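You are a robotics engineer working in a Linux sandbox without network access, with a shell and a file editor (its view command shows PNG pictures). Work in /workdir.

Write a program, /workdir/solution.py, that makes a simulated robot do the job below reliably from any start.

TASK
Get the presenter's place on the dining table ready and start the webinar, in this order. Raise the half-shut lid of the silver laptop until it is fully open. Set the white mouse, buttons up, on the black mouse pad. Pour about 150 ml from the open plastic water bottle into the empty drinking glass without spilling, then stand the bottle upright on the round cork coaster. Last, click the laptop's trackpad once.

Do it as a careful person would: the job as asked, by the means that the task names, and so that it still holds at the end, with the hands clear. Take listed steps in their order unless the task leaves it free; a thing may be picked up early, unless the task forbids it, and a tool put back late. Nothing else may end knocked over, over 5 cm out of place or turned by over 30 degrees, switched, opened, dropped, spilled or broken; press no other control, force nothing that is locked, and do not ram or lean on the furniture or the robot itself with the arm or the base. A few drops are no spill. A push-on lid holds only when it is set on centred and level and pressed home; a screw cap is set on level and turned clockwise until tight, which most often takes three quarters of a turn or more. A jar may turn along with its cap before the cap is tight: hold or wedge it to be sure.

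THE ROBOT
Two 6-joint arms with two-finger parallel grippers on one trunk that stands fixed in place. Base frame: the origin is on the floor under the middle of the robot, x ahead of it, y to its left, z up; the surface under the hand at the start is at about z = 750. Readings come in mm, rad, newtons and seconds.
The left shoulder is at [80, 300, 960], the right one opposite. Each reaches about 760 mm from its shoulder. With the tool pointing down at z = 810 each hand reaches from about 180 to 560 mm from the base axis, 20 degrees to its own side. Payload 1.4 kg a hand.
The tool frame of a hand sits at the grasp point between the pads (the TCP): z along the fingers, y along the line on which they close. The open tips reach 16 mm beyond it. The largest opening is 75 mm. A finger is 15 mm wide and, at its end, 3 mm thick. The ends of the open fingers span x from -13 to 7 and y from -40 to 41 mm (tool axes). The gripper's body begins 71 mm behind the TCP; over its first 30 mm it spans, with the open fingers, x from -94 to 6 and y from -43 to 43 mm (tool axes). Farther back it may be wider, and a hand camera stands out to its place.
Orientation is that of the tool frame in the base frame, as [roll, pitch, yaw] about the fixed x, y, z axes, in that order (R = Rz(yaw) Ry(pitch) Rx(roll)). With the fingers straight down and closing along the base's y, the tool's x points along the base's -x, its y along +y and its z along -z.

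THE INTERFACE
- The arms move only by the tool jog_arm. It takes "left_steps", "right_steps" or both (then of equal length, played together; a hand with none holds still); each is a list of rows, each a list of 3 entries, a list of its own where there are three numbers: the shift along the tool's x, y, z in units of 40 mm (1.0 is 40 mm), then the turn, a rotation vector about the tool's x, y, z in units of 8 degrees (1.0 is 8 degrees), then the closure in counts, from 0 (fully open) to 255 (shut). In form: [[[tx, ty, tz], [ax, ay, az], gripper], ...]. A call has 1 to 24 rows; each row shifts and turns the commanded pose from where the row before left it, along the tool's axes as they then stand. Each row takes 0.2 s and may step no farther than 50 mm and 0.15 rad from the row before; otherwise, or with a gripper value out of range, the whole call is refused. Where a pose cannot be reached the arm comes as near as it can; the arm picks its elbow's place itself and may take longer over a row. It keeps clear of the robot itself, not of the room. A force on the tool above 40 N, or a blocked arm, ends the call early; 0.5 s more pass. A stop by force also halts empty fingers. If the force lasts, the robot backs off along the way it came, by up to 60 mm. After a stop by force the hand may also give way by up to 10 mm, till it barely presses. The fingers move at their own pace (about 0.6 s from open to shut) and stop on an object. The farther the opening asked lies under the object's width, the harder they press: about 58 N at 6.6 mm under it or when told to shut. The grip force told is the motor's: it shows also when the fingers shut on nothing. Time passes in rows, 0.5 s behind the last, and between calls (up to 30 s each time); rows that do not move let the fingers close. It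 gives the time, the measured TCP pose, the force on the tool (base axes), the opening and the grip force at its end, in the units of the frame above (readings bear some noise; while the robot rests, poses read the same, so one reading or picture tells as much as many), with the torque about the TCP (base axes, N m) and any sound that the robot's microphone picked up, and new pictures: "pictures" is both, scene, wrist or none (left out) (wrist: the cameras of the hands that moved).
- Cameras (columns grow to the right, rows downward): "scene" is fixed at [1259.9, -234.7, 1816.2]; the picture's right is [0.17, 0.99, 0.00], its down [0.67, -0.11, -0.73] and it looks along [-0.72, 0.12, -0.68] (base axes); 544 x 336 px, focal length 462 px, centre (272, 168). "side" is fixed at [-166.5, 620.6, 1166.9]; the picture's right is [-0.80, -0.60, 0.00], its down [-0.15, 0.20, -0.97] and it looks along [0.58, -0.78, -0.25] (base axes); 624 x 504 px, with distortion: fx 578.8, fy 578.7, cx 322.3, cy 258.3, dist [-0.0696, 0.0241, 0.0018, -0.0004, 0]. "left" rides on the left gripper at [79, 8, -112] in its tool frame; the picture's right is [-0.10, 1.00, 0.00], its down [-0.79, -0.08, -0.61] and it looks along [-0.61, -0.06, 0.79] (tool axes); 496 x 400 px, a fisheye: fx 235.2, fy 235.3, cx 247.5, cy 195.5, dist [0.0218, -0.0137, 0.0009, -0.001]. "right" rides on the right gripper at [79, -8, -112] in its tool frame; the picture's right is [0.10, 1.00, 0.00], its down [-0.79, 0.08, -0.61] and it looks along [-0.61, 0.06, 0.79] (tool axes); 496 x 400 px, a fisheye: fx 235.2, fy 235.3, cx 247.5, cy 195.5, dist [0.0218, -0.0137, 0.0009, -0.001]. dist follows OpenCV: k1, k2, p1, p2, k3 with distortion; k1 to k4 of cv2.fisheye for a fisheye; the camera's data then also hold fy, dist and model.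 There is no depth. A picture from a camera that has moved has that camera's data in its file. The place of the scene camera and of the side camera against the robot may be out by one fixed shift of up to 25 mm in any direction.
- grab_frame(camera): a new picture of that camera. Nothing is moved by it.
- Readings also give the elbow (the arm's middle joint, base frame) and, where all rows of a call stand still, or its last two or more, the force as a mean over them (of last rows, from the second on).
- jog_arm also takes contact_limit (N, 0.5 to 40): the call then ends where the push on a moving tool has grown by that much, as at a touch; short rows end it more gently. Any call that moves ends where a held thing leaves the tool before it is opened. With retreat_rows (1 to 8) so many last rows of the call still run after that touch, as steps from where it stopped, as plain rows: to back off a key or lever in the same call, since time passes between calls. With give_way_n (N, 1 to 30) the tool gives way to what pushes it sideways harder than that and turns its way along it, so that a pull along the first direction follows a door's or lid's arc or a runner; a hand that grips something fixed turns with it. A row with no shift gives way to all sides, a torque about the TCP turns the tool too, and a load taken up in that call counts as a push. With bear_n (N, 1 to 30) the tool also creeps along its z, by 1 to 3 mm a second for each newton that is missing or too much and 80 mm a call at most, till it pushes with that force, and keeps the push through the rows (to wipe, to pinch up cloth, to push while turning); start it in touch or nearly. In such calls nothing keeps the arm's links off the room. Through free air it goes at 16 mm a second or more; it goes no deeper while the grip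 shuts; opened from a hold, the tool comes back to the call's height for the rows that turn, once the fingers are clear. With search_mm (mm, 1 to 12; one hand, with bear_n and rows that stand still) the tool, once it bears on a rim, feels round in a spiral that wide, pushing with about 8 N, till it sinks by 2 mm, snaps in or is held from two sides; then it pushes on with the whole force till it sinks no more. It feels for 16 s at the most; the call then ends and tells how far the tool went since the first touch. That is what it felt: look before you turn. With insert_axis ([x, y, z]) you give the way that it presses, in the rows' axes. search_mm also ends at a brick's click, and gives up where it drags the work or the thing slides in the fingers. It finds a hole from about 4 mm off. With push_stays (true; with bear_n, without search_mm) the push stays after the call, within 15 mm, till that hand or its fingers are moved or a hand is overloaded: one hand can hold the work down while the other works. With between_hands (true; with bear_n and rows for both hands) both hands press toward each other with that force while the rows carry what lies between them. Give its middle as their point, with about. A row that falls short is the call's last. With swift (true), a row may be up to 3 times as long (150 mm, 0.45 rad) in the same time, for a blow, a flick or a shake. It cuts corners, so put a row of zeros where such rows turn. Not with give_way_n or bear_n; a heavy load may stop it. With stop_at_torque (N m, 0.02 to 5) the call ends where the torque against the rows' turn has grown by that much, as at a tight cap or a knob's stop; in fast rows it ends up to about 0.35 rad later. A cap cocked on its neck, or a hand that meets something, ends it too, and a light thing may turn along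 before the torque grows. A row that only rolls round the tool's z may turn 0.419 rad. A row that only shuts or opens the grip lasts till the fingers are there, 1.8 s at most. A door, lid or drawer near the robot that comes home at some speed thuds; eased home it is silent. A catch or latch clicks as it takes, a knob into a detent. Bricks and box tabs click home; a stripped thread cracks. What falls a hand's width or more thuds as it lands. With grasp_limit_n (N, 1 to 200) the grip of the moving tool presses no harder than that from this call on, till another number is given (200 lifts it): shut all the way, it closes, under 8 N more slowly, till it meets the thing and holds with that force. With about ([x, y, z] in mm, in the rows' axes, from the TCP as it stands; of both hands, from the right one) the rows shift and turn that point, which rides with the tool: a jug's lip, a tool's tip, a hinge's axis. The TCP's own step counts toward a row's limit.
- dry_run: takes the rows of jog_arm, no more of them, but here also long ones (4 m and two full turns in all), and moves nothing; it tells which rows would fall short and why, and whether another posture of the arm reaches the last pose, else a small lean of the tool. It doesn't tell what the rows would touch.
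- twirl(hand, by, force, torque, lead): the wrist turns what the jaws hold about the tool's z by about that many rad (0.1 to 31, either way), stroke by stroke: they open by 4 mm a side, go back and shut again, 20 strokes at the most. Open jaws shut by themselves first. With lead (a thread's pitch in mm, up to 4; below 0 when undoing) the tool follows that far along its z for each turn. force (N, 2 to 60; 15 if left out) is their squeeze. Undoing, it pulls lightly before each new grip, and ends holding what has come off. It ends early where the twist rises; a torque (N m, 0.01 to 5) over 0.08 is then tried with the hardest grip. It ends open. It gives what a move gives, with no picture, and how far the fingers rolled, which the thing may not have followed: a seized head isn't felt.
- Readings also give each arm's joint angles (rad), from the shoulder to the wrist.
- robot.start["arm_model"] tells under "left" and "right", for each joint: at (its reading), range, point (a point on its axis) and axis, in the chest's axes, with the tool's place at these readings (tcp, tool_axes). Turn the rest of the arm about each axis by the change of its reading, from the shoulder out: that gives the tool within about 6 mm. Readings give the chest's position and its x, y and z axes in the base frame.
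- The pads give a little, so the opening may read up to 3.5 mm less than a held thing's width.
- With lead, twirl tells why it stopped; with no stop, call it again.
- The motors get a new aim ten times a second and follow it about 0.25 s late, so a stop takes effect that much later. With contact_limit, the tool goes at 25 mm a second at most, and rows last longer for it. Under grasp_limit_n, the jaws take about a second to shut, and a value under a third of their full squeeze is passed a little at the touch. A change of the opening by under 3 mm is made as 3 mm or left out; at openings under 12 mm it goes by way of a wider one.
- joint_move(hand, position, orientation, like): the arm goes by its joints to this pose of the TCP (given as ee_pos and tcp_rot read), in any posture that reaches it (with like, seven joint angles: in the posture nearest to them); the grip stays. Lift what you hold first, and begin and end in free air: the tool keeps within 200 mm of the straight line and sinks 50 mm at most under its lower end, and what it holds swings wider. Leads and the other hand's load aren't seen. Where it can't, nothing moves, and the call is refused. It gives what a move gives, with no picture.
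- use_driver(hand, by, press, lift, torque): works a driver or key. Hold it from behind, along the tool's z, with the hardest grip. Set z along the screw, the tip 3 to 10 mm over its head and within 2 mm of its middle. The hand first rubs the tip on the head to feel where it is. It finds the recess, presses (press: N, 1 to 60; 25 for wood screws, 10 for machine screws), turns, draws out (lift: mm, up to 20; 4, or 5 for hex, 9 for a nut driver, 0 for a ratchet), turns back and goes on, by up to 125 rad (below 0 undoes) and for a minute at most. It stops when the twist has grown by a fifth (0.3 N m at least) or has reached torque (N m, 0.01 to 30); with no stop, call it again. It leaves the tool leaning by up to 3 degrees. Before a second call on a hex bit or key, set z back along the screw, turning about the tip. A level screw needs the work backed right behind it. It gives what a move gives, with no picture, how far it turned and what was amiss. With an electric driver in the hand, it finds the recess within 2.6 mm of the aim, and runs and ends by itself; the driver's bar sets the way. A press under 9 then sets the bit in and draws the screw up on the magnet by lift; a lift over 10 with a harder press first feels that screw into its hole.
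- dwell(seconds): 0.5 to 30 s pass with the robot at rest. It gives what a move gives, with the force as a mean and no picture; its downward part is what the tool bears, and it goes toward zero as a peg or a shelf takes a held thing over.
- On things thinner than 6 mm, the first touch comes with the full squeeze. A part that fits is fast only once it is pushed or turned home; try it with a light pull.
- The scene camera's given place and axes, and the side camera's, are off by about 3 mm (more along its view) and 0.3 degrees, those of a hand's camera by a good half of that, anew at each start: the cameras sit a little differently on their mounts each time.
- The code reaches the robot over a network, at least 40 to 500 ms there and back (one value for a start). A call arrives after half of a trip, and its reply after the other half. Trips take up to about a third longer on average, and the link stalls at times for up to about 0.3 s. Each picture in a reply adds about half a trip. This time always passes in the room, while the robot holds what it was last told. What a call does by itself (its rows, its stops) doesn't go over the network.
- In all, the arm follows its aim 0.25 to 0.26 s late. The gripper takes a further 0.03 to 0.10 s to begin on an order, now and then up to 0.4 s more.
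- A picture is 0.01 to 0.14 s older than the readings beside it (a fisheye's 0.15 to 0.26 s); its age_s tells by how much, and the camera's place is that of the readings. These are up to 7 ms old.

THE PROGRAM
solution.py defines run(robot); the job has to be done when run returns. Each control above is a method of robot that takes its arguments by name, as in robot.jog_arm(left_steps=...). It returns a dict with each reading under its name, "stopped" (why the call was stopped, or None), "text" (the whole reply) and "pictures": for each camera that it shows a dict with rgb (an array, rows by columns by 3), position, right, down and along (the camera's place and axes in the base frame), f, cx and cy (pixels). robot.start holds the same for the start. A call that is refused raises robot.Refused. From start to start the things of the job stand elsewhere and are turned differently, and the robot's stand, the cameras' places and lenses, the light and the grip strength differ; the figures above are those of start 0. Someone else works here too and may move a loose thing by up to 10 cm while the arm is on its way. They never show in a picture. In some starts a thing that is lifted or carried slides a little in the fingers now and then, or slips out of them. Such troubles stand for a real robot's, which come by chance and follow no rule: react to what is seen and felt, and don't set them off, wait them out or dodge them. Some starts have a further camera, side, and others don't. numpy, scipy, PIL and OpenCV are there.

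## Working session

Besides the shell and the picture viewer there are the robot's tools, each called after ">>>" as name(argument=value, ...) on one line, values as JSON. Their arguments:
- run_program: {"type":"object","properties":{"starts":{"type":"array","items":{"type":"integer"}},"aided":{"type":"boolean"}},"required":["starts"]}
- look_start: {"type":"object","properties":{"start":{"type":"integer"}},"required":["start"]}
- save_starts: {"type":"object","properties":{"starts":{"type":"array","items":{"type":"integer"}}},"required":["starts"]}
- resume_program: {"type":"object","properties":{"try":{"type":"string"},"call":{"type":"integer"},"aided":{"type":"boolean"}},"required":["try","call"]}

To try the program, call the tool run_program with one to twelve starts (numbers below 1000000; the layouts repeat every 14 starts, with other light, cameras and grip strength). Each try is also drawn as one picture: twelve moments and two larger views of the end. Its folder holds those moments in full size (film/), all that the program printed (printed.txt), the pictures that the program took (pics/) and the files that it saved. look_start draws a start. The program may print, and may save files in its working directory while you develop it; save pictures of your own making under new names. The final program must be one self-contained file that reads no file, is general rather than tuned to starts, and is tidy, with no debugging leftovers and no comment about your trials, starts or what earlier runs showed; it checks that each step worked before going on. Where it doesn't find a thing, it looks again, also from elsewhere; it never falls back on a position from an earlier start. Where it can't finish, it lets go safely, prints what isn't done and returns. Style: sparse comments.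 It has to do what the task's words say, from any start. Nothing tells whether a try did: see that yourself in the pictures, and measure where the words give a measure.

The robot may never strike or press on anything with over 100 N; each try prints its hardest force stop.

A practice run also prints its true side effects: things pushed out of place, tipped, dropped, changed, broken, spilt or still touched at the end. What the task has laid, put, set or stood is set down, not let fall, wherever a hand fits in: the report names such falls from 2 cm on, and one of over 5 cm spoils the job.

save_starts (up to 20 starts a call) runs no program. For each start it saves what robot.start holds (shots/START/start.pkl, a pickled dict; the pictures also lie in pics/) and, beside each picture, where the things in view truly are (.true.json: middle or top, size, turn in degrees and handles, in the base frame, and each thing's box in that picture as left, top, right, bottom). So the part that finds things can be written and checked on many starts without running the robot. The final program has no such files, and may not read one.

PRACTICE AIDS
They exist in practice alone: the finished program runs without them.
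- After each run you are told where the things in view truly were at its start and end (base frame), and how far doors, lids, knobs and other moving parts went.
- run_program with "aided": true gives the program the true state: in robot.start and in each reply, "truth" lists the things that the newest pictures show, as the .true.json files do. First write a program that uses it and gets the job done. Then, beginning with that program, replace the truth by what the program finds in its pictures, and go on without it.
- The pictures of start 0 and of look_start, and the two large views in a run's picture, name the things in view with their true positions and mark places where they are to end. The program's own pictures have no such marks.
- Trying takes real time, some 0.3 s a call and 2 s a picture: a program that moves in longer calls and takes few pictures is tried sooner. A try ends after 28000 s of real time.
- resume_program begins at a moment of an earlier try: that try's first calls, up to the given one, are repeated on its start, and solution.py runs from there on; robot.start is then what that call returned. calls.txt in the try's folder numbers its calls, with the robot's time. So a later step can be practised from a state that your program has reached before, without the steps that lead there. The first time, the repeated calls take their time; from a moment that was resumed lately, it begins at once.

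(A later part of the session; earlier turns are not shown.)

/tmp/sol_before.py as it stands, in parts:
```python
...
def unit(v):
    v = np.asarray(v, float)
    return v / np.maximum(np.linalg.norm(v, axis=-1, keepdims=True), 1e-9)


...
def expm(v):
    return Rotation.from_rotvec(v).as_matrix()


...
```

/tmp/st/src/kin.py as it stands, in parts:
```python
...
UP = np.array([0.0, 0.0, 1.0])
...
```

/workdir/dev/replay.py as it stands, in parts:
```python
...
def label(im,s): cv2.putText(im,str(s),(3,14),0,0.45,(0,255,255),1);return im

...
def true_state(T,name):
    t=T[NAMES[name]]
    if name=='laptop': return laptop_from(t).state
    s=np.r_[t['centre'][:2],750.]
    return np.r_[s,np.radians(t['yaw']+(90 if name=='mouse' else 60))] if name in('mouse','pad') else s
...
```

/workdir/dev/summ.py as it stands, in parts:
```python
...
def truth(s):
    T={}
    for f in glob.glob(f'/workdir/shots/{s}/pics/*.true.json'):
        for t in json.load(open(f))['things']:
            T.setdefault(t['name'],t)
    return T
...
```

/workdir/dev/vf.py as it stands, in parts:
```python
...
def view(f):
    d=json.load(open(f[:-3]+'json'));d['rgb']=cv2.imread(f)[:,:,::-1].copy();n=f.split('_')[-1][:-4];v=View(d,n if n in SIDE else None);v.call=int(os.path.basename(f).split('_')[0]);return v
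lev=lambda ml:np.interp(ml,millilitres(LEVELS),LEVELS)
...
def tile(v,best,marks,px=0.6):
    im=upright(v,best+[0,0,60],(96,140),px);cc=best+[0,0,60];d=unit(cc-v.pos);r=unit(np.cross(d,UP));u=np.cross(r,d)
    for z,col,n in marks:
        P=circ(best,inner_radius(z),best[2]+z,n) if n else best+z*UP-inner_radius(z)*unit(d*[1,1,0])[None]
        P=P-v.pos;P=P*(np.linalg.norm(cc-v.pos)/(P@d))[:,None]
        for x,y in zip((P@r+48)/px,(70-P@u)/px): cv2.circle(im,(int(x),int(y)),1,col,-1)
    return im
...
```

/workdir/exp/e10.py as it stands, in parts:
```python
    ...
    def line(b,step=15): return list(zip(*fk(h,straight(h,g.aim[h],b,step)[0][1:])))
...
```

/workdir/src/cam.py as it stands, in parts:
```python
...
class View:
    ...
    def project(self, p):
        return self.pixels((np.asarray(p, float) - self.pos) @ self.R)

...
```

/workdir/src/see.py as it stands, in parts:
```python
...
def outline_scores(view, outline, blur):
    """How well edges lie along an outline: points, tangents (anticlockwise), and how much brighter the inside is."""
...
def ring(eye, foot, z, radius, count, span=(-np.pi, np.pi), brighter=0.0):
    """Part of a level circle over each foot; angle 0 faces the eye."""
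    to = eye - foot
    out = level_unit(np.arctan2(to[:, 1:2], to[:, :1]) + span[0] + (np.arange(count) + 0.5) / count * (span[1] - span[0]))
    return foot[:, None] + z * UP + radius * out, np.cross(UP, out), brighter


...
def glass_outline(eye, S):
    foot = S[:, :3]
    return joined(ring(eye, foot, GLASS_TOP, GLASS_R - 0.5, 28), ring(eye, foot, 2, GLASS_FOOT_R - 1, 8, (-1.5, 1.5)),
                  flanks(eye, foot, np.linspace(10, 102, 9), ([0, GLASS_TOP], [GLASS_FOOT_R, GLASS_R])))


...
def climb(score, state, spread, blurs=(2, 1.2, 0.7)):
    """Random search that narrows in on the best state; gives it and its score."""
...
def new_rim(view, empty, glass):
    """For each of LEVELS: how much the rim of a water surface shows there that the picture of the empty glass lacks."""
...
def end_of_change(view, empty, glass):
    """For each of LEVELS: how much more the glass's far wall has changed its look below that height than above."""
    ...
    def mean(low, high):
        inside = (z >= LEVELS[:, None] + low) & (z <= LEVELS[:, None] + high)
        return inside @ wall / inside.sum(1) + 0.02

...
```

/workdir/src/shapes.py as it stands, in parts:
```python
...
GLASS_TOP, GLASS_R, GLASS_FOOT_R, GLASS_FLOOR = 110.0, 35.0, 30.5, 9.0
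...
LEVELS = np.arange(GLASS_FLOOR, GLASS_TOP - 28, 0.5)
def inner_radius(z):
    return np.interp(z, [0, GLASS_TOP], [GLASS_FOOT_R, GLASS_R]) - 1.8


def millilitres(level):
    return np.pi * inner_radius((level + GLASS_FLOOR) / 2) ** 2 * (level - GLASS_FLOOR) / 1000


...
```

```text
truly, at the start (base frame, mm): laptop lid middle [646.0, 111.0, 847.0], turned to 44.8 degrees (shut 0.0, open 105.0); computer mouse middle [351.0, -46.0, 764.0], turned -114.0 degrees; mouse pad middle [374.0, 202.0, 762.0], turned 0.0 degrees; water bottle middle [543.0, -122.0, 856.0], turned 72.0 degrees; drinking glass middle [319.0, -156.0, 805.0], turned -31.0 degrees; cork coaster middle [561.0, -316.0, 753.0], turned 85.0 degrees; trackpad middle [701.0, 209.0, 765.0], slid to -0.0 (shut 0.0, open 1.0); right arrow key middle [556.0, 215.0, 764.0], slid to -0.0 (shut 0.0, open 2.0); right shift key middle [557.0, 192.0, 764.0], slid to -0.0 (shut 0.0, open 2.0); down arrow key middle [573.0, 205.0, 764.0], slid to -0.0 (shut 0.0, open 2.0); up arrow key middle [589.0, 196.0, 764.0], slid to -0.0 (shut 0.0, open 2.0); lid middle [600.0, -400.0, 756.0], turned 0.0 degrees; right mouse button middle [368.0, -71.0, 767.0], slid to -0.0 (shut 0.0, open 1.0); left arrow key middle [606.0, 187.0, 764.0], slid to -0.0 (shut 0.0, open 2.0); mouse wheel middle [374.0, -56.0, 768.0], turned to 0.0 degrees (shut 0.0, open 360.0); left mouse button middle [381.0, -42.0, 767.0], slid to -0.0 (shut 0.0, open 1.0)
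truly, at the end (base frame, mm): laptop lid middle [589.0, 11.0, 869.0], turned to 107.0 degrees (shut 0.0, open 105.0); computer mouse middle [370.0, 182.0, 768.0], turned -90.0 degrees; mouse pad middle [374.0, 202.0, 762.0], turned 0.0 degrees; water bottle middle [562.0, -318.0, 862.0], turned 29.0 degrees; drinking glass middle [319.0, -156.0, 805.0], turned -31.0 degrees; cork coaster middle [561.0, -316.0, 753.0], turned 85.0 degrees; trackpad middle [701.0, 207.0, 766.0], slid to -0.0 (shut 0.0, open 1.0); left mouse button middle [396.0, 198.0, 771.0], slid to -0.0 (shut 0.0, open 1.0); right mouse button middle [396.0, 167.0, 771.0], slid to -0.0 (shut 0.0, open 1.0); delete key middle [522.0, 144.0, 765.0], slid to -0.0 (shut 0.0, open 2.0); enter key middle [543.0, 177.0, 765.0], slid to -0.0 (shut 0.0, open 2.0); right shift key middle [557.0, 191.0, 765.0], slid to -0.0 (shut 0.0, open 2.0)
truly, parts that move: laptop lid turns from 0 (shut) to 105 (open) degrees: 44.8 at the start, 44.8 to 107 on the way, 107 at the end; trackpad slides from 0 (shut) to 1 (open) mm: -0 at the start, -0 to 1 on the way, -0 at the end; right arrow key slides from 0 (shut) to 2 (open) mm: -0 at the start, -0 to -0 on the way, -0 at the end; right shift key slides from 0 (shut) to 2 (open) mm: -0 at the start, -0 to -0 on the way, -0 at the end; down arrow key slides from 0 (shut) to 2 (open) mm: -0 at the start, -0 to -0 on the way, -0 at the end; up arrow key slides from 0 (shut) to 2 (open) mm: -0 at the start, -0 to -0 on the way, -0 at the end; right mouse button slides from 0 (shut) to 1 (open) mm: -0 at the start, -0 to -0 on the way, -0 at the end; left arrow key slides from 0 (shut) to 2 (open) mm: -0 at the start, -0 to -0 on the way, -0 at the end
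All done, with about 145 ml in the glass.

start 181: the program ran to its end; ended at 533 s after 421 calls; force stops 0; side effects: none; picture: runs/045_start181/film.png
truly, at the start (base frame, mm): laptop lid middle [646.0, 161.0, 847.0], turned to 44.8 degrees (shut 0.0, open 105.0); computer mouse middle [347.0, 22.0, 764.0], turned -86.0 degrees; mouse pad middle [374.0, 252.0, 762.0], turned 0.0 degrees; water bottle middle [556.0, -56.0, 856.0], turned -10.0 degrees; drinking glass middle [355.0, -73.0, 805.0], turned 137.0 degrees; cork coaster middle [334.0, -254.0, 753.0], turned -7.0 degrees; trackpad middle [701.0, 259.0, 765.0], slid to -0.0 (shut 0.0, open 1.0); backslash key middle [528.0, 215.0, 764.0], slid to -0.0 (shut 0.0, open 2.0); right arrow key middle [556.0, 265.0, 764.0], slid to -0.0 (shut 0.0, open 2.0); enter key middle [543.0, 228.0, 764.0], slid to -0.0 (shut 0.0, open 2.0); right shift key middle [557.0, 242.0, 764.0], slid to -0.0 (shut 0.0, open 2.0); right bracket key middle [545.0, 205.0, 764.0], slid to -0.0 (shut 0.0, open 2.0); down arrow key middle [573.0, 255.0, 764.0], slid to -0.0 (shut 0.0, open 2.0); quote key middle [566.0, 215.0, 764.0], slid to -0.0 (shut 0.0, open 2.0); up arrow key middle [589.0, 246.0, 764.0], slid to -0.0 (shut 0.0, open 2.0); slash key middle [584.0, 227.0, 764.0], slid to -0.0 (shut 0.0, open 2.0)
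truly, at the end (base frame, mm): laptop lid middle [588.0, 59.0, 869.0], turned to 107.8 degrees (shut 0.0, open 105.0); computer mouse middle [369.0, 236.0, 768.0], turned -30.0 degrees; mouse pad middle [374.0, 252.0, 762.0], turned 0.0 degrees; water bottle middle [337.0, -254.0, 862.0], turned -11.0 degrees; drinking glass middle [355.0, -73.0, 805.0], turned 137.0 degrees; cork coaster middle [334.0, -254.0, 753.0], turned -7.0 degrees; trackpad middle [701.0, 257.0, 766.0], slid to -0.0 (shut 0.0, open 1.0); left mouse button middle [369.0, 266.0, 771.0], slid to -0.0 (shut 0.0, open 1.0); right mouse button middle [395.0, 250.0, 771.0], slid to -0.0 (shut 0.0, open 1.0); backslash key middle [527.0, 213.0, 765.0], slid to -0.0 (shut 0.0, open 2.0); delete key middle [522.0, 194.0, 765.0], slid to -0.0 (shut 0.0, open 2.0); enter key middle [543.0, 226.0, 765.0], slid to -0.0 (shut 0.0, open 2.0); right arrow key middle [556.0, 263.0, 765.0], slid to -0.0 (shut 0.0, open 2.0); louder key middle [527.0, 172.0, 765.0], slid to -0.0 (shut 0.0, open 2.0); right shift key middle [557.0, 241.0, 765.0], slid to -0.0 (shut 0.0, open 2.0); right bracket key middle [544.0, 204.0, 765.0], slid to -0.0 (shut 0.0, open 2.0)
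truly, parts that move: laptop lid turns from 0 (shut) to 105 (open) degrees: 44.8 at the start, 44.8 to 107.8 on the way, 107.8 at the end; trackpad slides from 0 (shut) to 1 (open) mm: -0 at the start, -0 to 1 on the way, -0 at the end; backslash key slides from 0 (shut) to 2 (open) mm: -0 at the start, -0 to -0 on the way, -0 at the end; right arrow key slides from 0 (shut) to 2 (open) mm: -0 at the start, -0 to -0 on the way, -0 at the end; enter key slides from 0 (shut) to 2 (open) mm: -0 at the start, -0 to -0 on the way, -0 at the end; right shift key slides from 0 (shut) to 2 (open) mm: -0 at the start, -0 to -0 on the way, -0 at the end; right bracket key slides from 0 (shut) to 2 (open) mm: -0 at the start, -0 to -0 on the way, -0 at the end; down arrow key slides from 0 (shut) to 2 (open) mm: -0 at the start, -0 to -0 on the way, -0 at the end
Trying anew to pour the water: the bottle has slipped
All done, with about 148 ml in the glass.
```

```bash
cd /workdir && export OMP_NUM_THREADS=1 OPENBLAS_NUM_THREADS=1 && time python3 dev/vf.py '045_*'
```

```text
real	0m33.489s
user	0m32.816s
sys	0m0.265s
```

View /workdir/view/a.png

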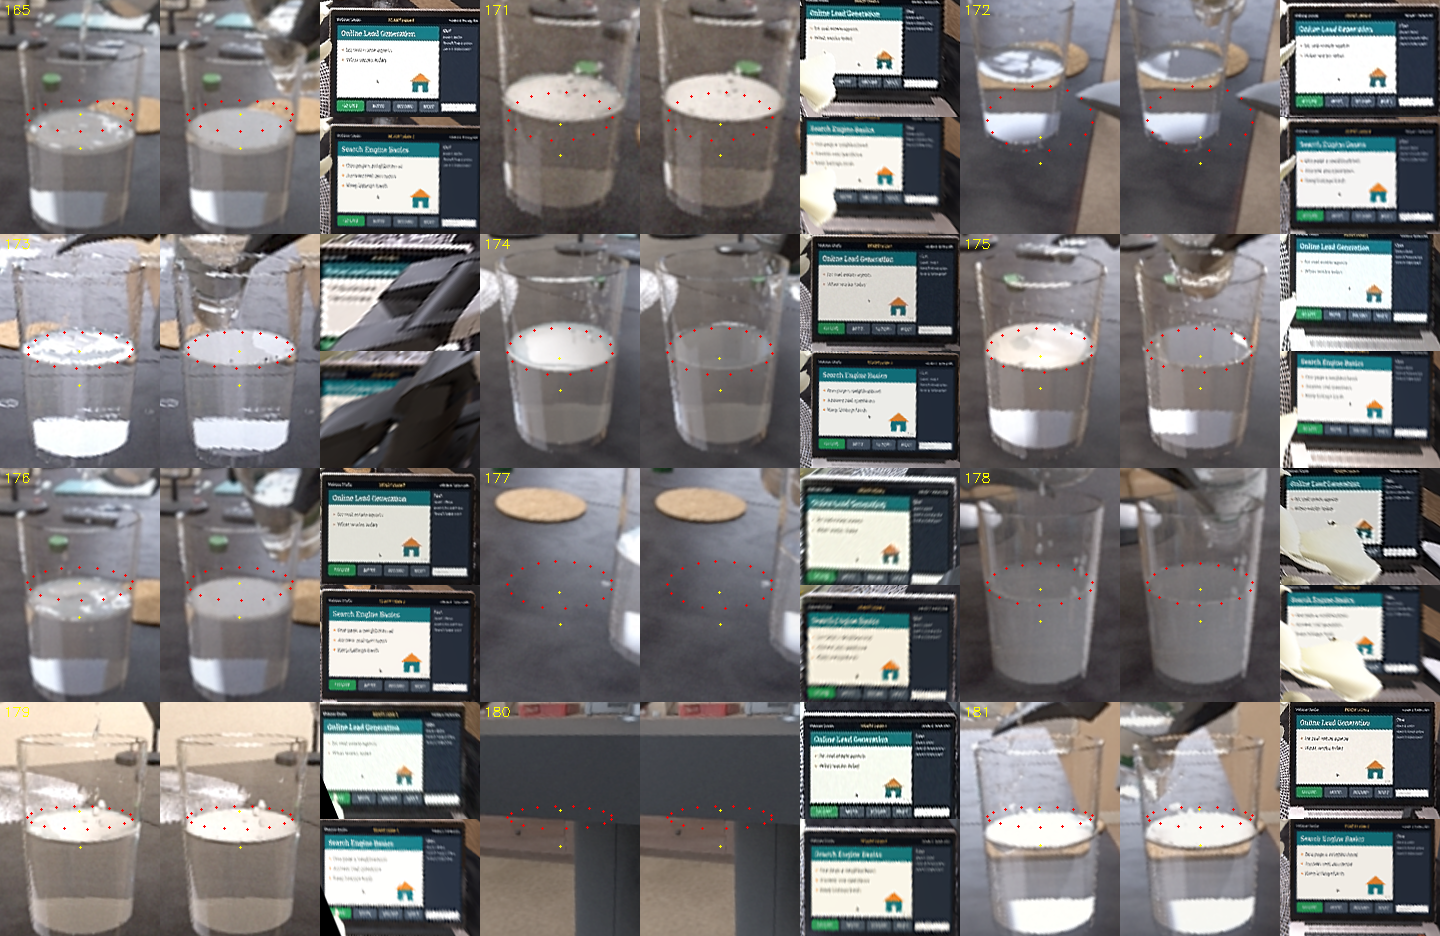

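```bash
cd /workdir && export OMP_NUM_THREADS=1 OPENBLAS_NUM_THREADS=1 && ls runs/045_start172 && cat > dev/vh.py <<'E'
# glass pinned at its true place; only the camera's error is fitted
exec(open('/workdir/dev/vf.py').read().rsplit("if __name__",1)[0])
def series2(run,c=None):
    F=sorted(glob.glob(run+'/pics/*.png'));T=truth(int(run.split('start')[1])%14);c=true_state(T,'glass') if c is None else c
    g=[g for g in (list(g) for k,g in itertools.groupby(F,lambda f:f.split('_')[-1])) if len(g)>=8 and int(os.path.basename(g[0]).split('_')[0])>40][-1]
    A=[view(f) for f in g];A=[v for v in A if np.linalg.norm(v.pos-A[len(A)//2].pos)<3];V=[A[-8],A[-4],A[-2],A[-1],A[len(A)//3]];P0,R0=V[0].pos,V[0].R
    def sc(X,b):
        E=np.array([expm(x) for x in X[:,3:]]);eye=P0+X[:,:3];pts,tan,br=glass_outline(eye[:,None][:,0],np.tile(c,(len(X),1)))
        back=lambda p:np.einsum('nji,nkj->nki',E,p)
        o=(P0+back(pts-eye[:,None]),back(tan),br)
        for v in V: v.pos,v.R=P0,R0
        s=sum(outline_scores(v,o,b) for v in V)/len(V)
        return (s[:,:28].mean(1)*1.3+s[:,28:36].mean(1)*0.7+s[:,36:].mean(1))/3-0.004*((X[:,:3]/6)**2).sum(1)-0.002*((X[:,3:]/0.06)**2).sum(1)
    d=unit(c+55*UP-P0);r=unit(np.cross(d,UP));u=np.cross(r,d);a,b,k=(x.ravel() for x in np.meshgrid(np.arange(-.16,.161,.008),np.arange(-.16,.161,.008),[-.06,0,.06]))
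    X=np.c_[np.zeros((len(a),3)),a[:,None]*r+b[:,None]*u+k[:,None]*d];s=np.hstack([sc(x,2) for x in np.array_split(X,10)])
    x,q=max((climb(sc,X[i],np.array([4,4,4,.012,.012,.012])) for i in np.argsort(-s)[:6]),key=lambda f:f[1])
    for v in A: v.pos,v.R=P0+x[:3],expm(x[3:])@R0
    return A,c,x,q
if __name__=='__main__':
  rows=[]
  for run in sorted(p for a in sys.argv[1:] for p in glob.glob('runs/'+a) if os.path.exists(p+'/film.png')):
    A,c,x,q=series2(run);s=sum(new_rim(v,A[1],c)+end_of_change(v,A[1],c) for v in A[-2:]);z=LEVELS[s.argmax()]
    print(run,'cam',x[:3].round(),np.degrees(x[3:]).round(1),'fit %.2f'%q,'level %.1f = %.0f ml'%(z,millilitres(z)),'score %.1f'%(s.max()/2))
    tiles=[tile(v,c,((lev(150),(0,0,255),17),(lev(120),(0,255,255),0),(lev(180),(0,255,255),0),(GLASS_TOP,(0,255,0),13),(0,(0,255,0),13))) for v in A[-2:]]
    rows.append(label(np.hstack(tiles),run.split('start')[1]))
  while len(rows)%4: rows.append(0*rows[0])
  cv2.imwrite('view/b.png',np.vstack([np.hstack(rows[k:k+4]) for k in range(0,len(rows),4)]))
E
time python3 dev/vh.py '045_*'
```

```text
calls.txt
film
film.png
pics
printed.txt
solution.py
runs/045_start165 cam [ 1. -1. -1.] [3.1 4.1 3.1] fit 0.46 level 55.0 = 130 ml score 3.7
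runs/045_start171 cam [ 1. -1. -0.] [2.4 4.7 3.2] fit 0.44 level 56.0 = 133 ml score 4.0
runs/045_start172 cam [-2.  3.  3.] [-1.7  1.1 -2.2] fit 0.38 level 58.5 = 141 ml score 2.0
runs/045_start173 cam [0. 4. 3.] [-0.1 -3.5 -0.7] fit 0.44 level 59.5 = 144 ml score 3.0
runs/045_start174 cam [ 2.  1. -0.] [2.6 2.2 1.7] fit 0.42 level 59.0 = 142 ml score 3.6
runs/045_start175 cam [-2.  5.  1.] [2.6 3.7 2.4] fit 0.48 level 59.5 = 144 ml score 3.6
runs/045_start176 cam [-2.  1.  0.] [4.4 2.5 1.1] fit 0.42 level 56.0 = 133 ml score 4.2
runs/045_start177 cam [-0. -2. -2.] [7.3 2.7 3. ] fit 0.43 level 57.5 = 138 ml score 2.3
runs/045_start178 cam [-2. -2.  3.] [-0.3  0.1  1.1] fit 0.48 level 59.5 = 144 ml score 2.6
runs/045_start179 cam [-2.  0. -1.] [2.3 3.4 2.1] fit 0.45 level 59.5 = 144 ml score 3.8
runs/045_start180 cam [-1.  0. -0.] [-1.9 -2.9 -0.7] fit 0.41 level 57.0 = 136 ml score 3.7
runs/045_start181 cam [ 0.  1. -3.] [ 4.2 -3.5 -0.2] fit 0.50 level 53.5 = 126 ml score 2.8
real	0m17.252s
user	0m17.006s
sys	0m0.224s
```

View /workdir/view/b.png

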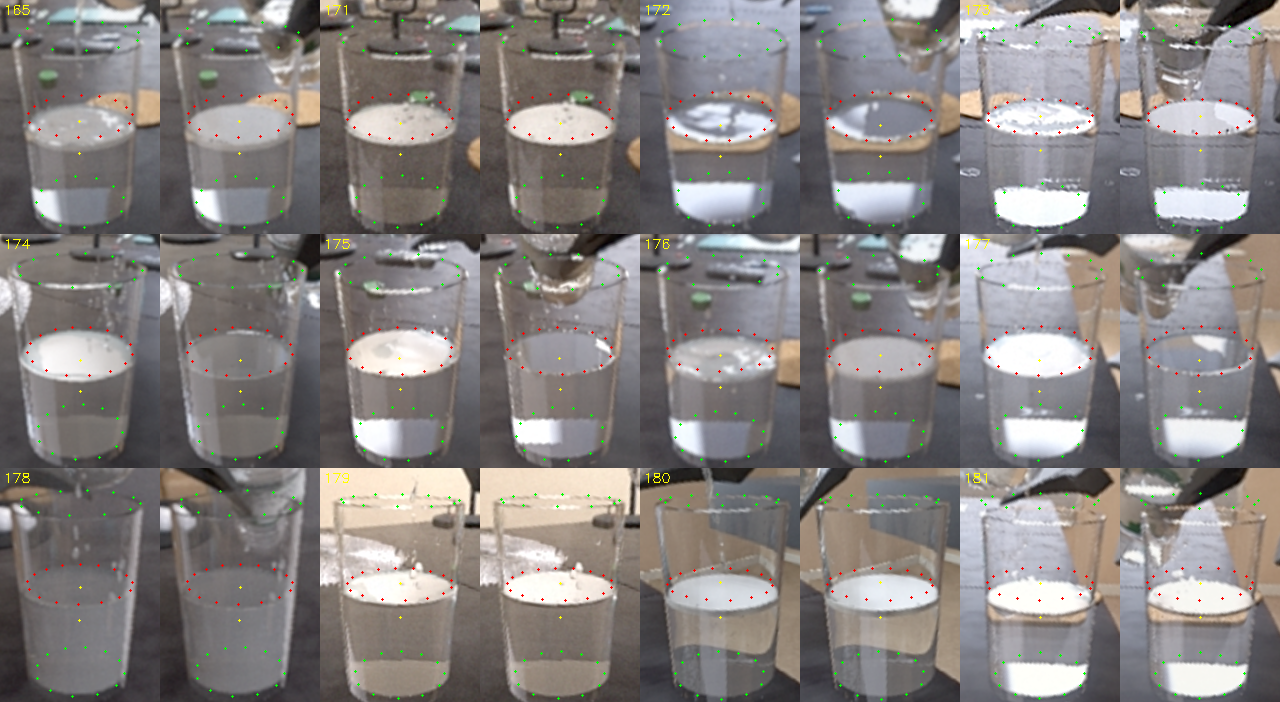

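```bash
cd /workdir && export OMP_NUM_THREADS=1 OPENBLAS_NUM_THREADS=1 && cat > dev/vi.py <<'E'
exec(open('/workdir/dev/vh.py').read().rsplit("if __name__",1)[0])
ims=[]
for run in sorted(p for a in sys.argv[1:] for p in glob.glob('runs/'+a) if os.path.exists(p+'/film.png')):
    A,c,x,q=series2(run);v=A[-1];z=np.arange(122,-16,-0.2);out=ring(v.pos,c[None],0,1,110,(-1.1,1.1))[0]-c
    P=c+z[:,None,None]*UP+(inner_radius(z)[:,None,None]+1.3)*out
    im=np.mean([cv2.remap(bgr(w).astype(np.float32),w.project(P).astype(np.float32),None,cv2.INTER_CUBIC) for w in A[-3:]],0)
    im=np.log(im.clip(0)+25);lo,hi=np.percentile(im,[1,90]);im=((im-lo)/(hi-lo)*235).clip(0,255).astype(np.uint8)
    im=np.pad(im,((0,0),(0,22),(0,0)))
    for t in range(-10,121,5):
        y=int((122-t)/0.2);cv2.line(im,(104 if t%10==0 else 108,y),(112,y),(0,255,0),1)
        if t%10==0: cv2.putText(im,str(t),(112,y+4),0,0.33,(0,255,0),1)
    ims.append(label(im,run.split('start')[1]))
cv2.imwrite('view/b.png',np.hstack(ims))
E
python3 dev/vi.py '045_*'
```

```text
(no output)
```

View /workdir/view/b.png

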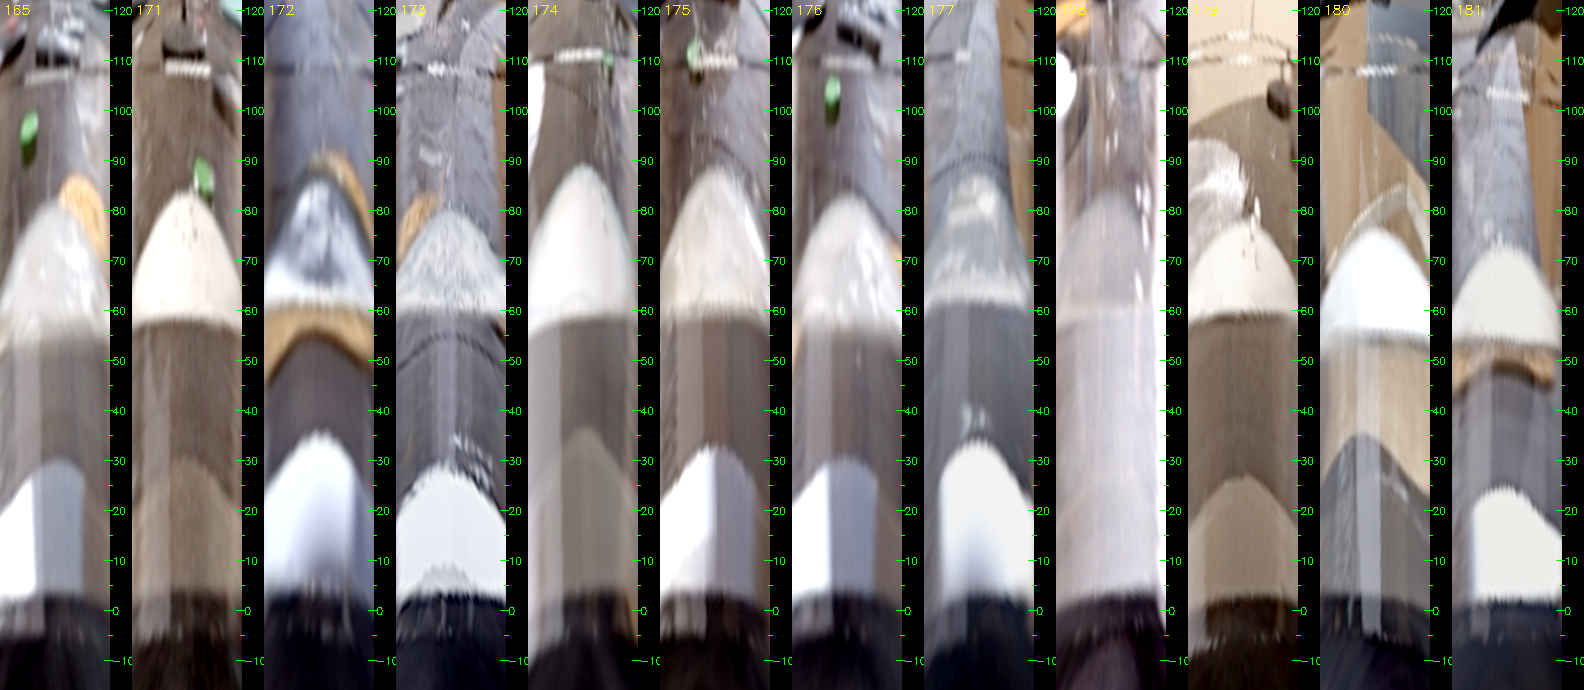

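View /workdir/runs/045_start181/film.png

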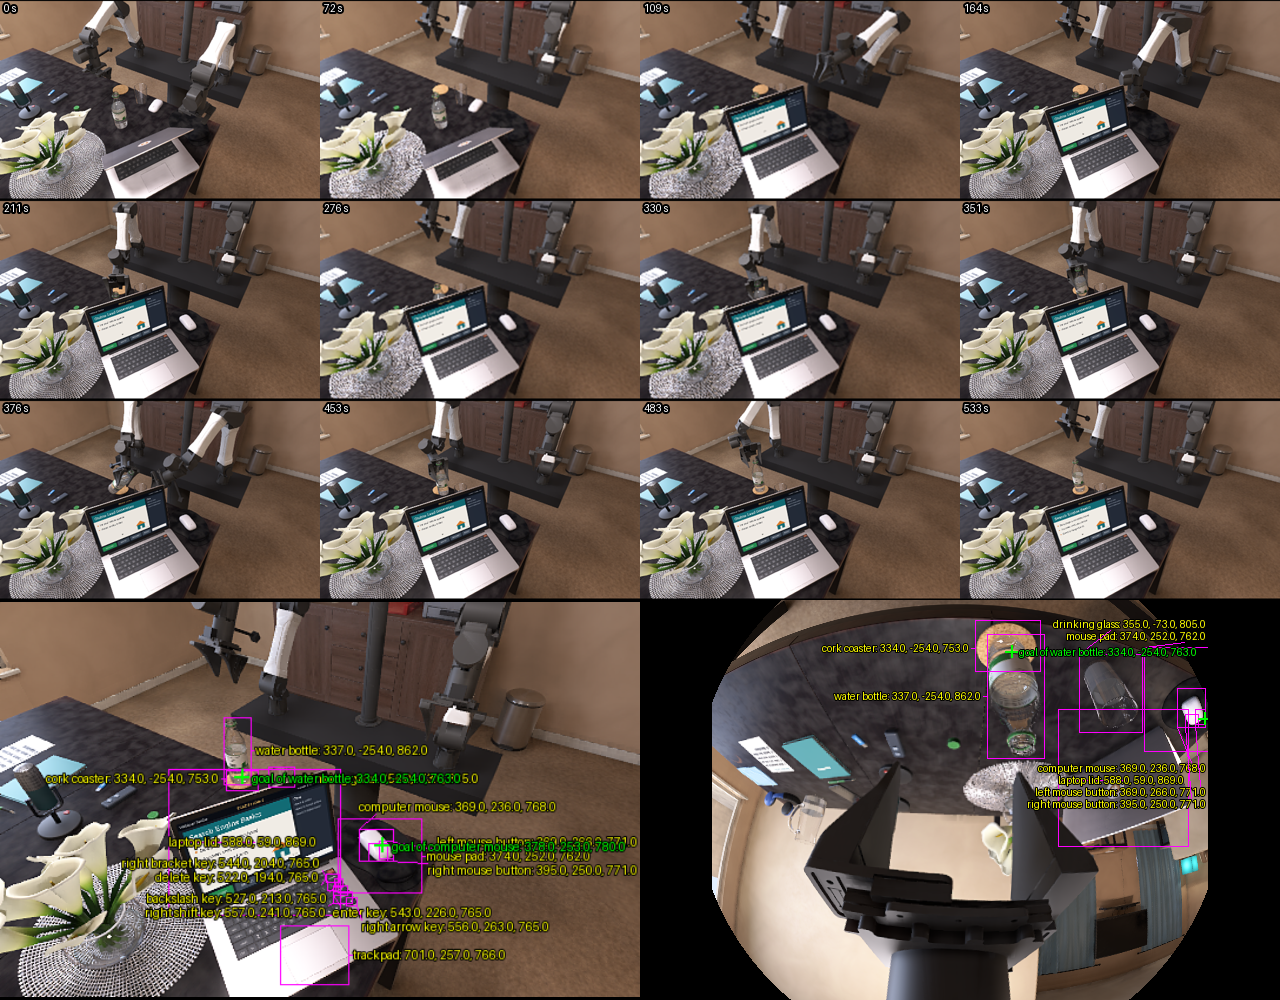

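```bash
cd /workdir && head -c 600 runs/045_start181/calls.txt; echo; grep -n "" runs/045_start181/calls.txt | sed -n '1p' >/dev/null; ls runs/045_start181/pics/*.png | sed 's/.*\///;s/.png//' | tr '\n' ' ' | cut -c1-3500
```

```text
1 0.8 s joint_move
2 2.3 s jog_arm
3 4.0 s jog_arm
4 4.2 s grab_frame
5 7.0 s jog_arm
6 7.2 s grab_frame
7 10.1 s jog_arm
8 10.3 s grab_frame
9 13.7 s jog_arm
10 13.9 s grab_frame
11 18.1 s jog_arm
12 18.2 s grab_frame
13 20.6 s jog_arm
14 20.8 s grab_frame
15 21.8 s joint_move
16 23.3 s jog_arm
17 25.0 s jog_arm
18 25.2 s grab_frame
19 28.0 s jog_arm
20 28.2 s grab_frame
21 31.0 s jog_arm
22 31.1 s grab_frame
23 34.5 s jog_arm
24 34.7 s grab_frame
25 38.9 s jog_arm
26 39.1 s grab_frame
27 41.6 s jog_arm
28 41.8 s grab_frame
29 42.1 s grab_frame
30 42.4 s grab_frame
31 71.6 s jog_arm
32 73.0 s
000_left 000_right 000_scene 000_side 004_left 007_left 009_left 012_left 014_left 017_left 021_right 024_right 026_right 029_right 031_right 034_right 035_scene 036_side 040_scene 041_right 042_left 043_side 047_scene 048_right 049_left 050_side 053_scene 054_right 055_left 056_side 066_scene 067_right 068_left 069_side 074_scene 075_right 076_left 077_side 082_scene 083_right 084_left 085_side 089_scene 090_right 091_left 092_side 094_scene 095_right 096_left 097_side 099_scene 100_right 101_left 102_side 109_scene 110_right 111_left 112_side 124_scene 125_right 126_left 127_side 129_scene 130_right 131_left 132_side 134_scene 135_right 136_left 137_side 138_scene 139_right 140_left 141_side 151_scene 152_right 153_left 154_side 158_scene 159_right 160_left 161_side 164_scene 165_right 166_left 167_side 169_scene 170_right 171_left 172_side 178_scene 179_right 180_left 181_side 191_scene 192_right 193_left 194_side 201_scene 202_right 203_left 204_side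 206_scene 207_right 208_left 209_side 211_scene 212_right 213_left 214_side 222_left 225_right 227_scene 228_side 229_scene 230_right 231_left 232_side 235_scene 236_right 237_left 238_side 240_scene 241_right 242_left 243_side 248_scene 249_right 250_left 251_side 263_scene 264_right 265_left 266_side 268_scene 269_right 270_left 271_side 273_scene 274_right 275_left 276_side 278_scene 279_right 280_left 281_side 283_scene 284_right 285_left 286_side 288_scene 289_right 290_left 291_side 293_scene 294_right 295_left 296_side 298_scene 299_right 300_left 301_side 302_left 304_left 306_left 308_left 310_left 312_left 314_left 316_left 318_left 320_left 323_left 325_left 327_left 329_left 331_left 333_left 335_left 337_left 339_left 341_left 343_left 345_left 347_left 349_left 352_left 354_left 356_left 358_left 360_left 362_left 364_left 365_scene 366_right 367_left 368_side 370_scene 371_right 372_left 373_side 377_scene 378_right 379_left 380_side 382_scene 383_right 384_left 385_side 387_scene 388_right 389_left 390_side 392_scene 393_right 394_left 395_side 397_scene 398_right 399_left 400_side 409_scene 410_right 411_left 412_side 416_scene 417_right 418_left 419_side 422_scene 423_right 424_left 425_side 430_scene 431_right 432_left 433_side 
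```

>>> run_program(starts=[182,183,184,185,186,187,188,189,190,191,192,193])

```text
start 182: the program ran to its end; ended at 460 s after 384 calls; force stops 0; side effects: none; picture: runs/046_start182/film.png
truly, at the start (base frame, mm): laptop lid middle [596.0, 61.0, 847.0], turned to 44.8 degrees (shut 0.0, open 105.0); computer mouse middle [275.0, -55.0, 764.0], turned -47.0 degrees; mouse pad middle [324.0, 152.0, 762.0], turned 0.0 degrees; water bottle middle [566.0, -298.0, 856.0], turned -83.0 degrees; drinking glass middle [282.0, -175.0, 805.0], turned 102.0 degrees; cork coaster middle [371.0, -409.0, 753.0], turned -109.0 degrees; trackpad middle [651.0, 159.0, 765.0], slid to -0.0 (shut 0.0, open 1.0); right shift key middle [507.0, 142.0, 764.0], slid to -0.0 (shut 0.0, open 2.0); enter key middle [493.0, 128.0, 764.0], slid to -0.0 (shut 0.0, open 2.0); backslash key middle [478.0, 115.0, 764.0], slid to -0.0 (shut 0.0, open 2.0); lid middle [550.0, -450.0, 756.0], turned 0.0 degrees; right bracket key middle [495.0, 105.0, 764.0], slid to -0.0 (shut 0.0, open 2.0); delete key middle [473.0, 95.0, 764.0], slid to -0.0 (shut 0.0, open 2.0); quote key middle [516.0, 115.0, 764.0], slid to -0.0 (shut 0.0, open 2.0); power key middle [460.0, 83.0, 764.0], slid to -0.0 (shut 0.0, open 2.0); left bracket key middle [511.0, 96.0, 764.0], slid to -0.0 (shut 0.0, open 2.0)
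truly, at the end (base frame, mm): laptop lid middle [538.0, -40.0, 869.0], turned to 107.6 degrees (shut 0.0, open 105.0); computer mouse middle [321.0, 132.0, 768.0], turned -75.0 degrees; mouse pad middle [324.0, 152.0, 762.0], turned 0.0 degrees; water bottle middle [364.0, -416.0, 862.0], turned -76.0 degrees; drinking glass middle [282.0, -175.0, 805.0], turned 102.0 degrees; cork coaster middle [371.0, -409.0, 753.0], turned -109.0 degrees; trackpad middle [651.0, 157.0, 766.0], slid to -0.0 (shut 0.0, open 1.0); left mouse button middle [342.0, 154.0, 771.0], slid to -0.0 (shut 0.0, open 1.0); right mouse button middle [350.0, 123.0, 771.0], slid to -0.0 (shut 0.0, open 1.0); right arrow key middle [506.0, 164.0, 765.0], slid to -0.0 (shut 0.0, open 2.0); backslash key middle [477.0, 113.0, 765.0], slid to -0.0 (shut 0.0, open 2.0); enter key middle [493.0, 127.0, 765.0], slid to -0.0 (shut 0.0, open 2.0); right shift key middle [507.0, 141.0, 765.0], slid to -0.0 (shut 0.0, open 2.0); delete key middle [472.0, 94.0, 765.0], slid to -0.0 (shut 0.0, open 2.0); down arrow key middle [523.0, 154.0, 765.0], slid to -0.0 (shut 0.0, open 2.0); power key middle [460.0, 82.0, 765.0], slid to -0.0 (shut 0.0, open 2.0)
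truly, parts that move: laptop lid turns from 0 (shut) to 105 (open) degrees: 44.8 at the start, 44.8 to 107.6 on the way, 107.6 at the end; trackpad slides from 0 (shut) to 1 (open) mm: -0 at the start, -0 to 1 on the way, -0 at the end; right shift key slides from 0 (shut) to 2 (open) mm: -0 at the start, -0 to -0 on the way, -0 at the end; enter key slides from 0 (shut) to 2 (open) mm: -0 at the start, -0 to -0 on the way, -0 at the end; backslash key slides from 0 (shut) to 2 (open) mm: -0 at the start, -0 to -0 on the way, -0 at the end; right bracket key slides from 0 (shut) to 2 (open) mm: -0 at the start, -0 to -0 on the way, -0 at the end; delete key slides from 0 (shut) to 2 (open) mm: -0 at the start, -0 to -0 on the way, -0 at the end; quote key slides from 0 (shut) to 2 (open) mm: -0 at the start, -0 to -0 on the way, -0 at the end
Trying anew to set the mouse on its pad: stopped in row 6 (left hand): the held thing left the tool; the commanded pose is now the measured one
All done, with about 147 ml in the glass.

start 183: the program ran to its end; ended at 607 s after 392 calls; force stops 0; side effects: none; picture: runs/046_start183/film.png
truly, at the start (base frame, mm): laptop lid middle [626.0, 288.0, 847.0], turned to 44.8 degrees (shut 0.0, open 105.0); computer mouse middle [474.0, -14.0, 764.0], turned 156.0 degrees; mouse pad middle [370.0, 160.0, 762.0], turned 45.0 degrees; water bottle middle [735.0, 30.0, 856.0], turned 84.0 degrees; drinking glass middle [614.0, -158.0, 805.0], turned 171.0 degrees; cork coaster middle [758.0, -232.0, 753.0], turned 105.0 degrees; trackpad middle [596.0, 396.0, 765.0], slid to -0.0 (shut 0.0, open 1.0); right arrow key middle [489.0, 298.0, 764.0], slid to -0.0 (shut 0.0, open 2.0); right shift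 key middle [505.0, 282.0, 764.0], slid to -0.0 (shut 0.0, open 2.0); down arrow key middle [507.0, 303.0, 764.0], slid to -0.0 (shut 0.0, open 2.0); enter key middle [506.0, 262.0, 764.0], slid to -0.0 (shut 0.0, open 2.0); backslash key middle [504.0, 242.0, 764.0], slid to -0.0 (shut 0.0, open 2.0); up arrow key middle [526.0, 308.0, 764.0], slid to -0.0 (shut 0.0, open 2.0); delete key middle [514.0, 225.0, 764.0], slid to -0.0 (shut 0.0, open 2.0); right bracket key middle [523.0, 247.0, 764.0], slid to -0.0 (shut 0.0, open 2.0); power key middle [514.0, 207.0, 764.0], slid to -0.0 (shut 0.0, open 2.0)
truly, at the end (base frame, mm): laptop lid middle [657.0, 174.0, 869.0], turned to 108.1 degrees (shut 0.0, open 105.0); computer mouse middle [373.0, 144.0, 768.0], turned 135.0 degrees; mouse pad middle [370.0, 160.0, 762.0], turned 45.0 degrees; water bottle middle [754.0, -231.0, 862.0], turned 81.0 degrees; drinking glass middle [614.0, -158.0, 805.0], turned 171.0 degrees; cork coaster middle [758.0, -232.0, 753.0], turned 105.0 degrees; trackpad middle [597.0, 394.0, 766.0], slid to -0.0 (shut 0.0, open 1.0); right mouse button middle [344.0, 138.0, 771.0], slid to -0.0 (shut 0.0, open 1.0); left mouse button middle [366.0, 115.0, 771.0], slid to -0.0 (shut 0.0, open 1.0); right arrow key middle [490.0, 296.0, 765.0], slid to -0.0 (shut 0.0, open 2.0); down arrow key middle [508.0, 301.0, 765.0], slid to -0.0 (shut 0.0, open 2.0); right shift key middle [506.0, 281.0, 765.0], slid to -0.0 (shut 0.0, open 2.0); enter key middle [507.0, 261.0, 765.0], slid to -0.0 (shut 0.0, open 2.0); backslash key middle [505.0, 241.0, 765.0], slid to -0.0 (shut 0.0, open 2.0); up arrow key middle [527.0, 306.0, 765.0], slid to -0.0 (shut 0.0, open 2.0); delete key middle [515.0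, 223.0, 765.0], slid to -0.0 (shut 0.0, open 2.0)
truly, parts that move: laptop lid turns from 0 (shut) to 105 (open) degrees: 44.8 at the start, 44.8 to 108.1 on the way, 108.1 at the end; trackpad slides from 0 (shut) to 1 (open) mm: -0 at the start, -0 to 1 on the way, -0 at the end; right arrow key slides from 0 (shut) to 2 (open) mm: -0 at the start, -0 to -0 on the way, -0 at the end; right shift key slides from 0 (shut) to 2 (open) mm: -0 at the start, -0 to -0 on the way, -0 at the end; down arrow key slides from 0 (shut) to 2 (open) mm: -0 at the start, -0 to -0 on the way, -0 at the end; enter key slides from 0 (shut) to 2 (open) mm: -0 at the start, -0 to -0 on the way, -0 at the end; backslash key slides from 0 (shut) to 2 (open) mm: -0 at the start, -0 to -0 on the way, -0 at the end; up arrow key slides from 0 (shut) to 2 (open) mm: -0 at the start, -0 to -0 on the way, -0 at the end
All done, with about 147 ml in the glass.

start 184: the program ran to its end; ended at 593 s after 443 calls; force stops 0; side effects: none; picture: runs/046_start184/film.png
truly, at the start (base frame, mm): laptop lid middle [546.0, 161.0, 847.0], turned to 44.8 degrees (shut 0.0, open 105.0); computer mouse middle [240.0, 8.0, 764.0], turned 126.0 degrees; mouse pad middle [274.0, 252.0, 762.0], turned 0.0 degrees; water bottle middle [451.0, -99.0, 856.0], turned 70.0 degrees; drinking glass middle [242.0, -152.0, 805.0], turned -115.0 degrees; cork coaster middle [348.0, -339.0, 753.0], turned 43.0 degrees; trackpad middle [601.0, 259.0, 765.0], slid to -0.0 (shut 0.0, open 1.0); lid middle [500.0, -350.0, 756.0], turned 0.0 degrees; backslash key middle [428.0, 215.0, 764.0], slid to -0.0 (shut 0.0, open 2.0); right arrow key middle [456.0, 265.0, 764.0],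 slid to -0.0 (shut 0.0, open 2.0); enter key middle [443.0, 228.0, 764.0], slid to -0.0 (shut 0.0, open 2.0); right shift key middle [457.0, 242.0, 764.0], slid to -0.0 (shut 0.0, open 2.0); down arrow key middle [473.0, 255.0, 764.0], slid to -0.0 (shut 0.0, open 2.0); quote key middle [466.0, 215.0, 764.0], slid to -0.0 (shut 0.0, open 2.0); up arrow key middle [489.0, 246.0, 764.0], slid to -0.0 (shut 0.0, open 2.0); slash key middle [484.0, 227.0, 764.0], slid to -0.0 (shut 0.0, open 2.0)
truly, at the end (base frame, mm): laptop lid middle [488.0, 60.0, 869.0], turned to 107.4 degrees (shut 0.0, open 105.0); computer mouse middle [269.0, 236.0, 768.0], turned 105.0 degrees; mouse pad middle [274.0, 252.0, 762.0], turned 0.0 degrees; water bottle middle [349.0, -336.0, 862.0], turned 17.0 degrees; drinking glass middle [242.0, -152.0, 805.0], turned -115.0 degrees; cork coaster middle [348.0, -339.0, 753.0], turned 43.0 degrees; trackpad middle [601.0, 257.0, 766.0], slid to -0.0 (shut 0.0, open 1.0); right mouse button middle [240.0, 244.0, 771.0], slid to -0.0 (shut 0.0, open 1.0); left mouse button middle [248.0, 214.0, 771.0], slid to -0.0 (shut 0.0, open 1.0); backslash key middle [427.0, 214.0, 765.0], slid to -0.0 (shut 0.0, open 2.0); power key middle [410.0, 182.0, 765.0], slid to -0.0 (shut 0.0, open 2.0); right arrow key middle [456.0, 264.0, 765.0], slid to -0.0 (shut 0.0, open 2.0); delete key middle [422.0, 195.0, 765.0], slid to -0.0 (shut 0.0, open 2.0); enter key middle [443.0, 227.0, 765.0], slid to -0.0 (shut 0.0, open 2.0); right shift key middle [457.0, 241.0, 765.0], slid to -0.0 (shut 0.0, open 2.0); right bracket key middle [444.0, 204.0, 765.0], slid to -0.0 (shut 0.0, open 2.0)
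truly, parts that move: laptop lid turns from 0 (shut) to 105 (open) degrees: 44.8 at the start, 44.8 to 107.4 on the way, 107.4 at the end; trackpad slides from 0 (shut) to 1 (open) mm: -0 at the start, -0 to 1 on the way, -0 at the end; backslash key slides from 0 (shut) to 2 (open) mm: -0 at the start, -0 to -0 on the way, -0 at the end; right arrow key slides from 0 (shut) to 2 (open) mm: -0 at the start, -0 to -0 on the way, -0 at the end; enter key slides from 0 (shut) to 2 (open) mm: -0 at the start, -0 to -0 on the way, -0 at the end; right shift key slides from 0 (shut) to 2 (open) mm: -0 at the start, -0 to -0 on the way, -0 at the end; down arrow key slides from 0 (shut) to 2 (open) mm: -0 at the start, -0 to -0 on the way, -0 at the end; quote key slides from 0 (shut) to 2 (open) mm: -0 at the start, -0 to -0 on the way, -0 at the end
Trying anew to pour the water: stopped in row 8 (left hand): the held thing left the tool; the commanded pose is now the measured one
All done, with about 153 ml in the glass.

start 185: the program ran to its end; ended at 413 s after 373 calls; force stops 0; side effects: none; picture: runs/046_start185/film.png
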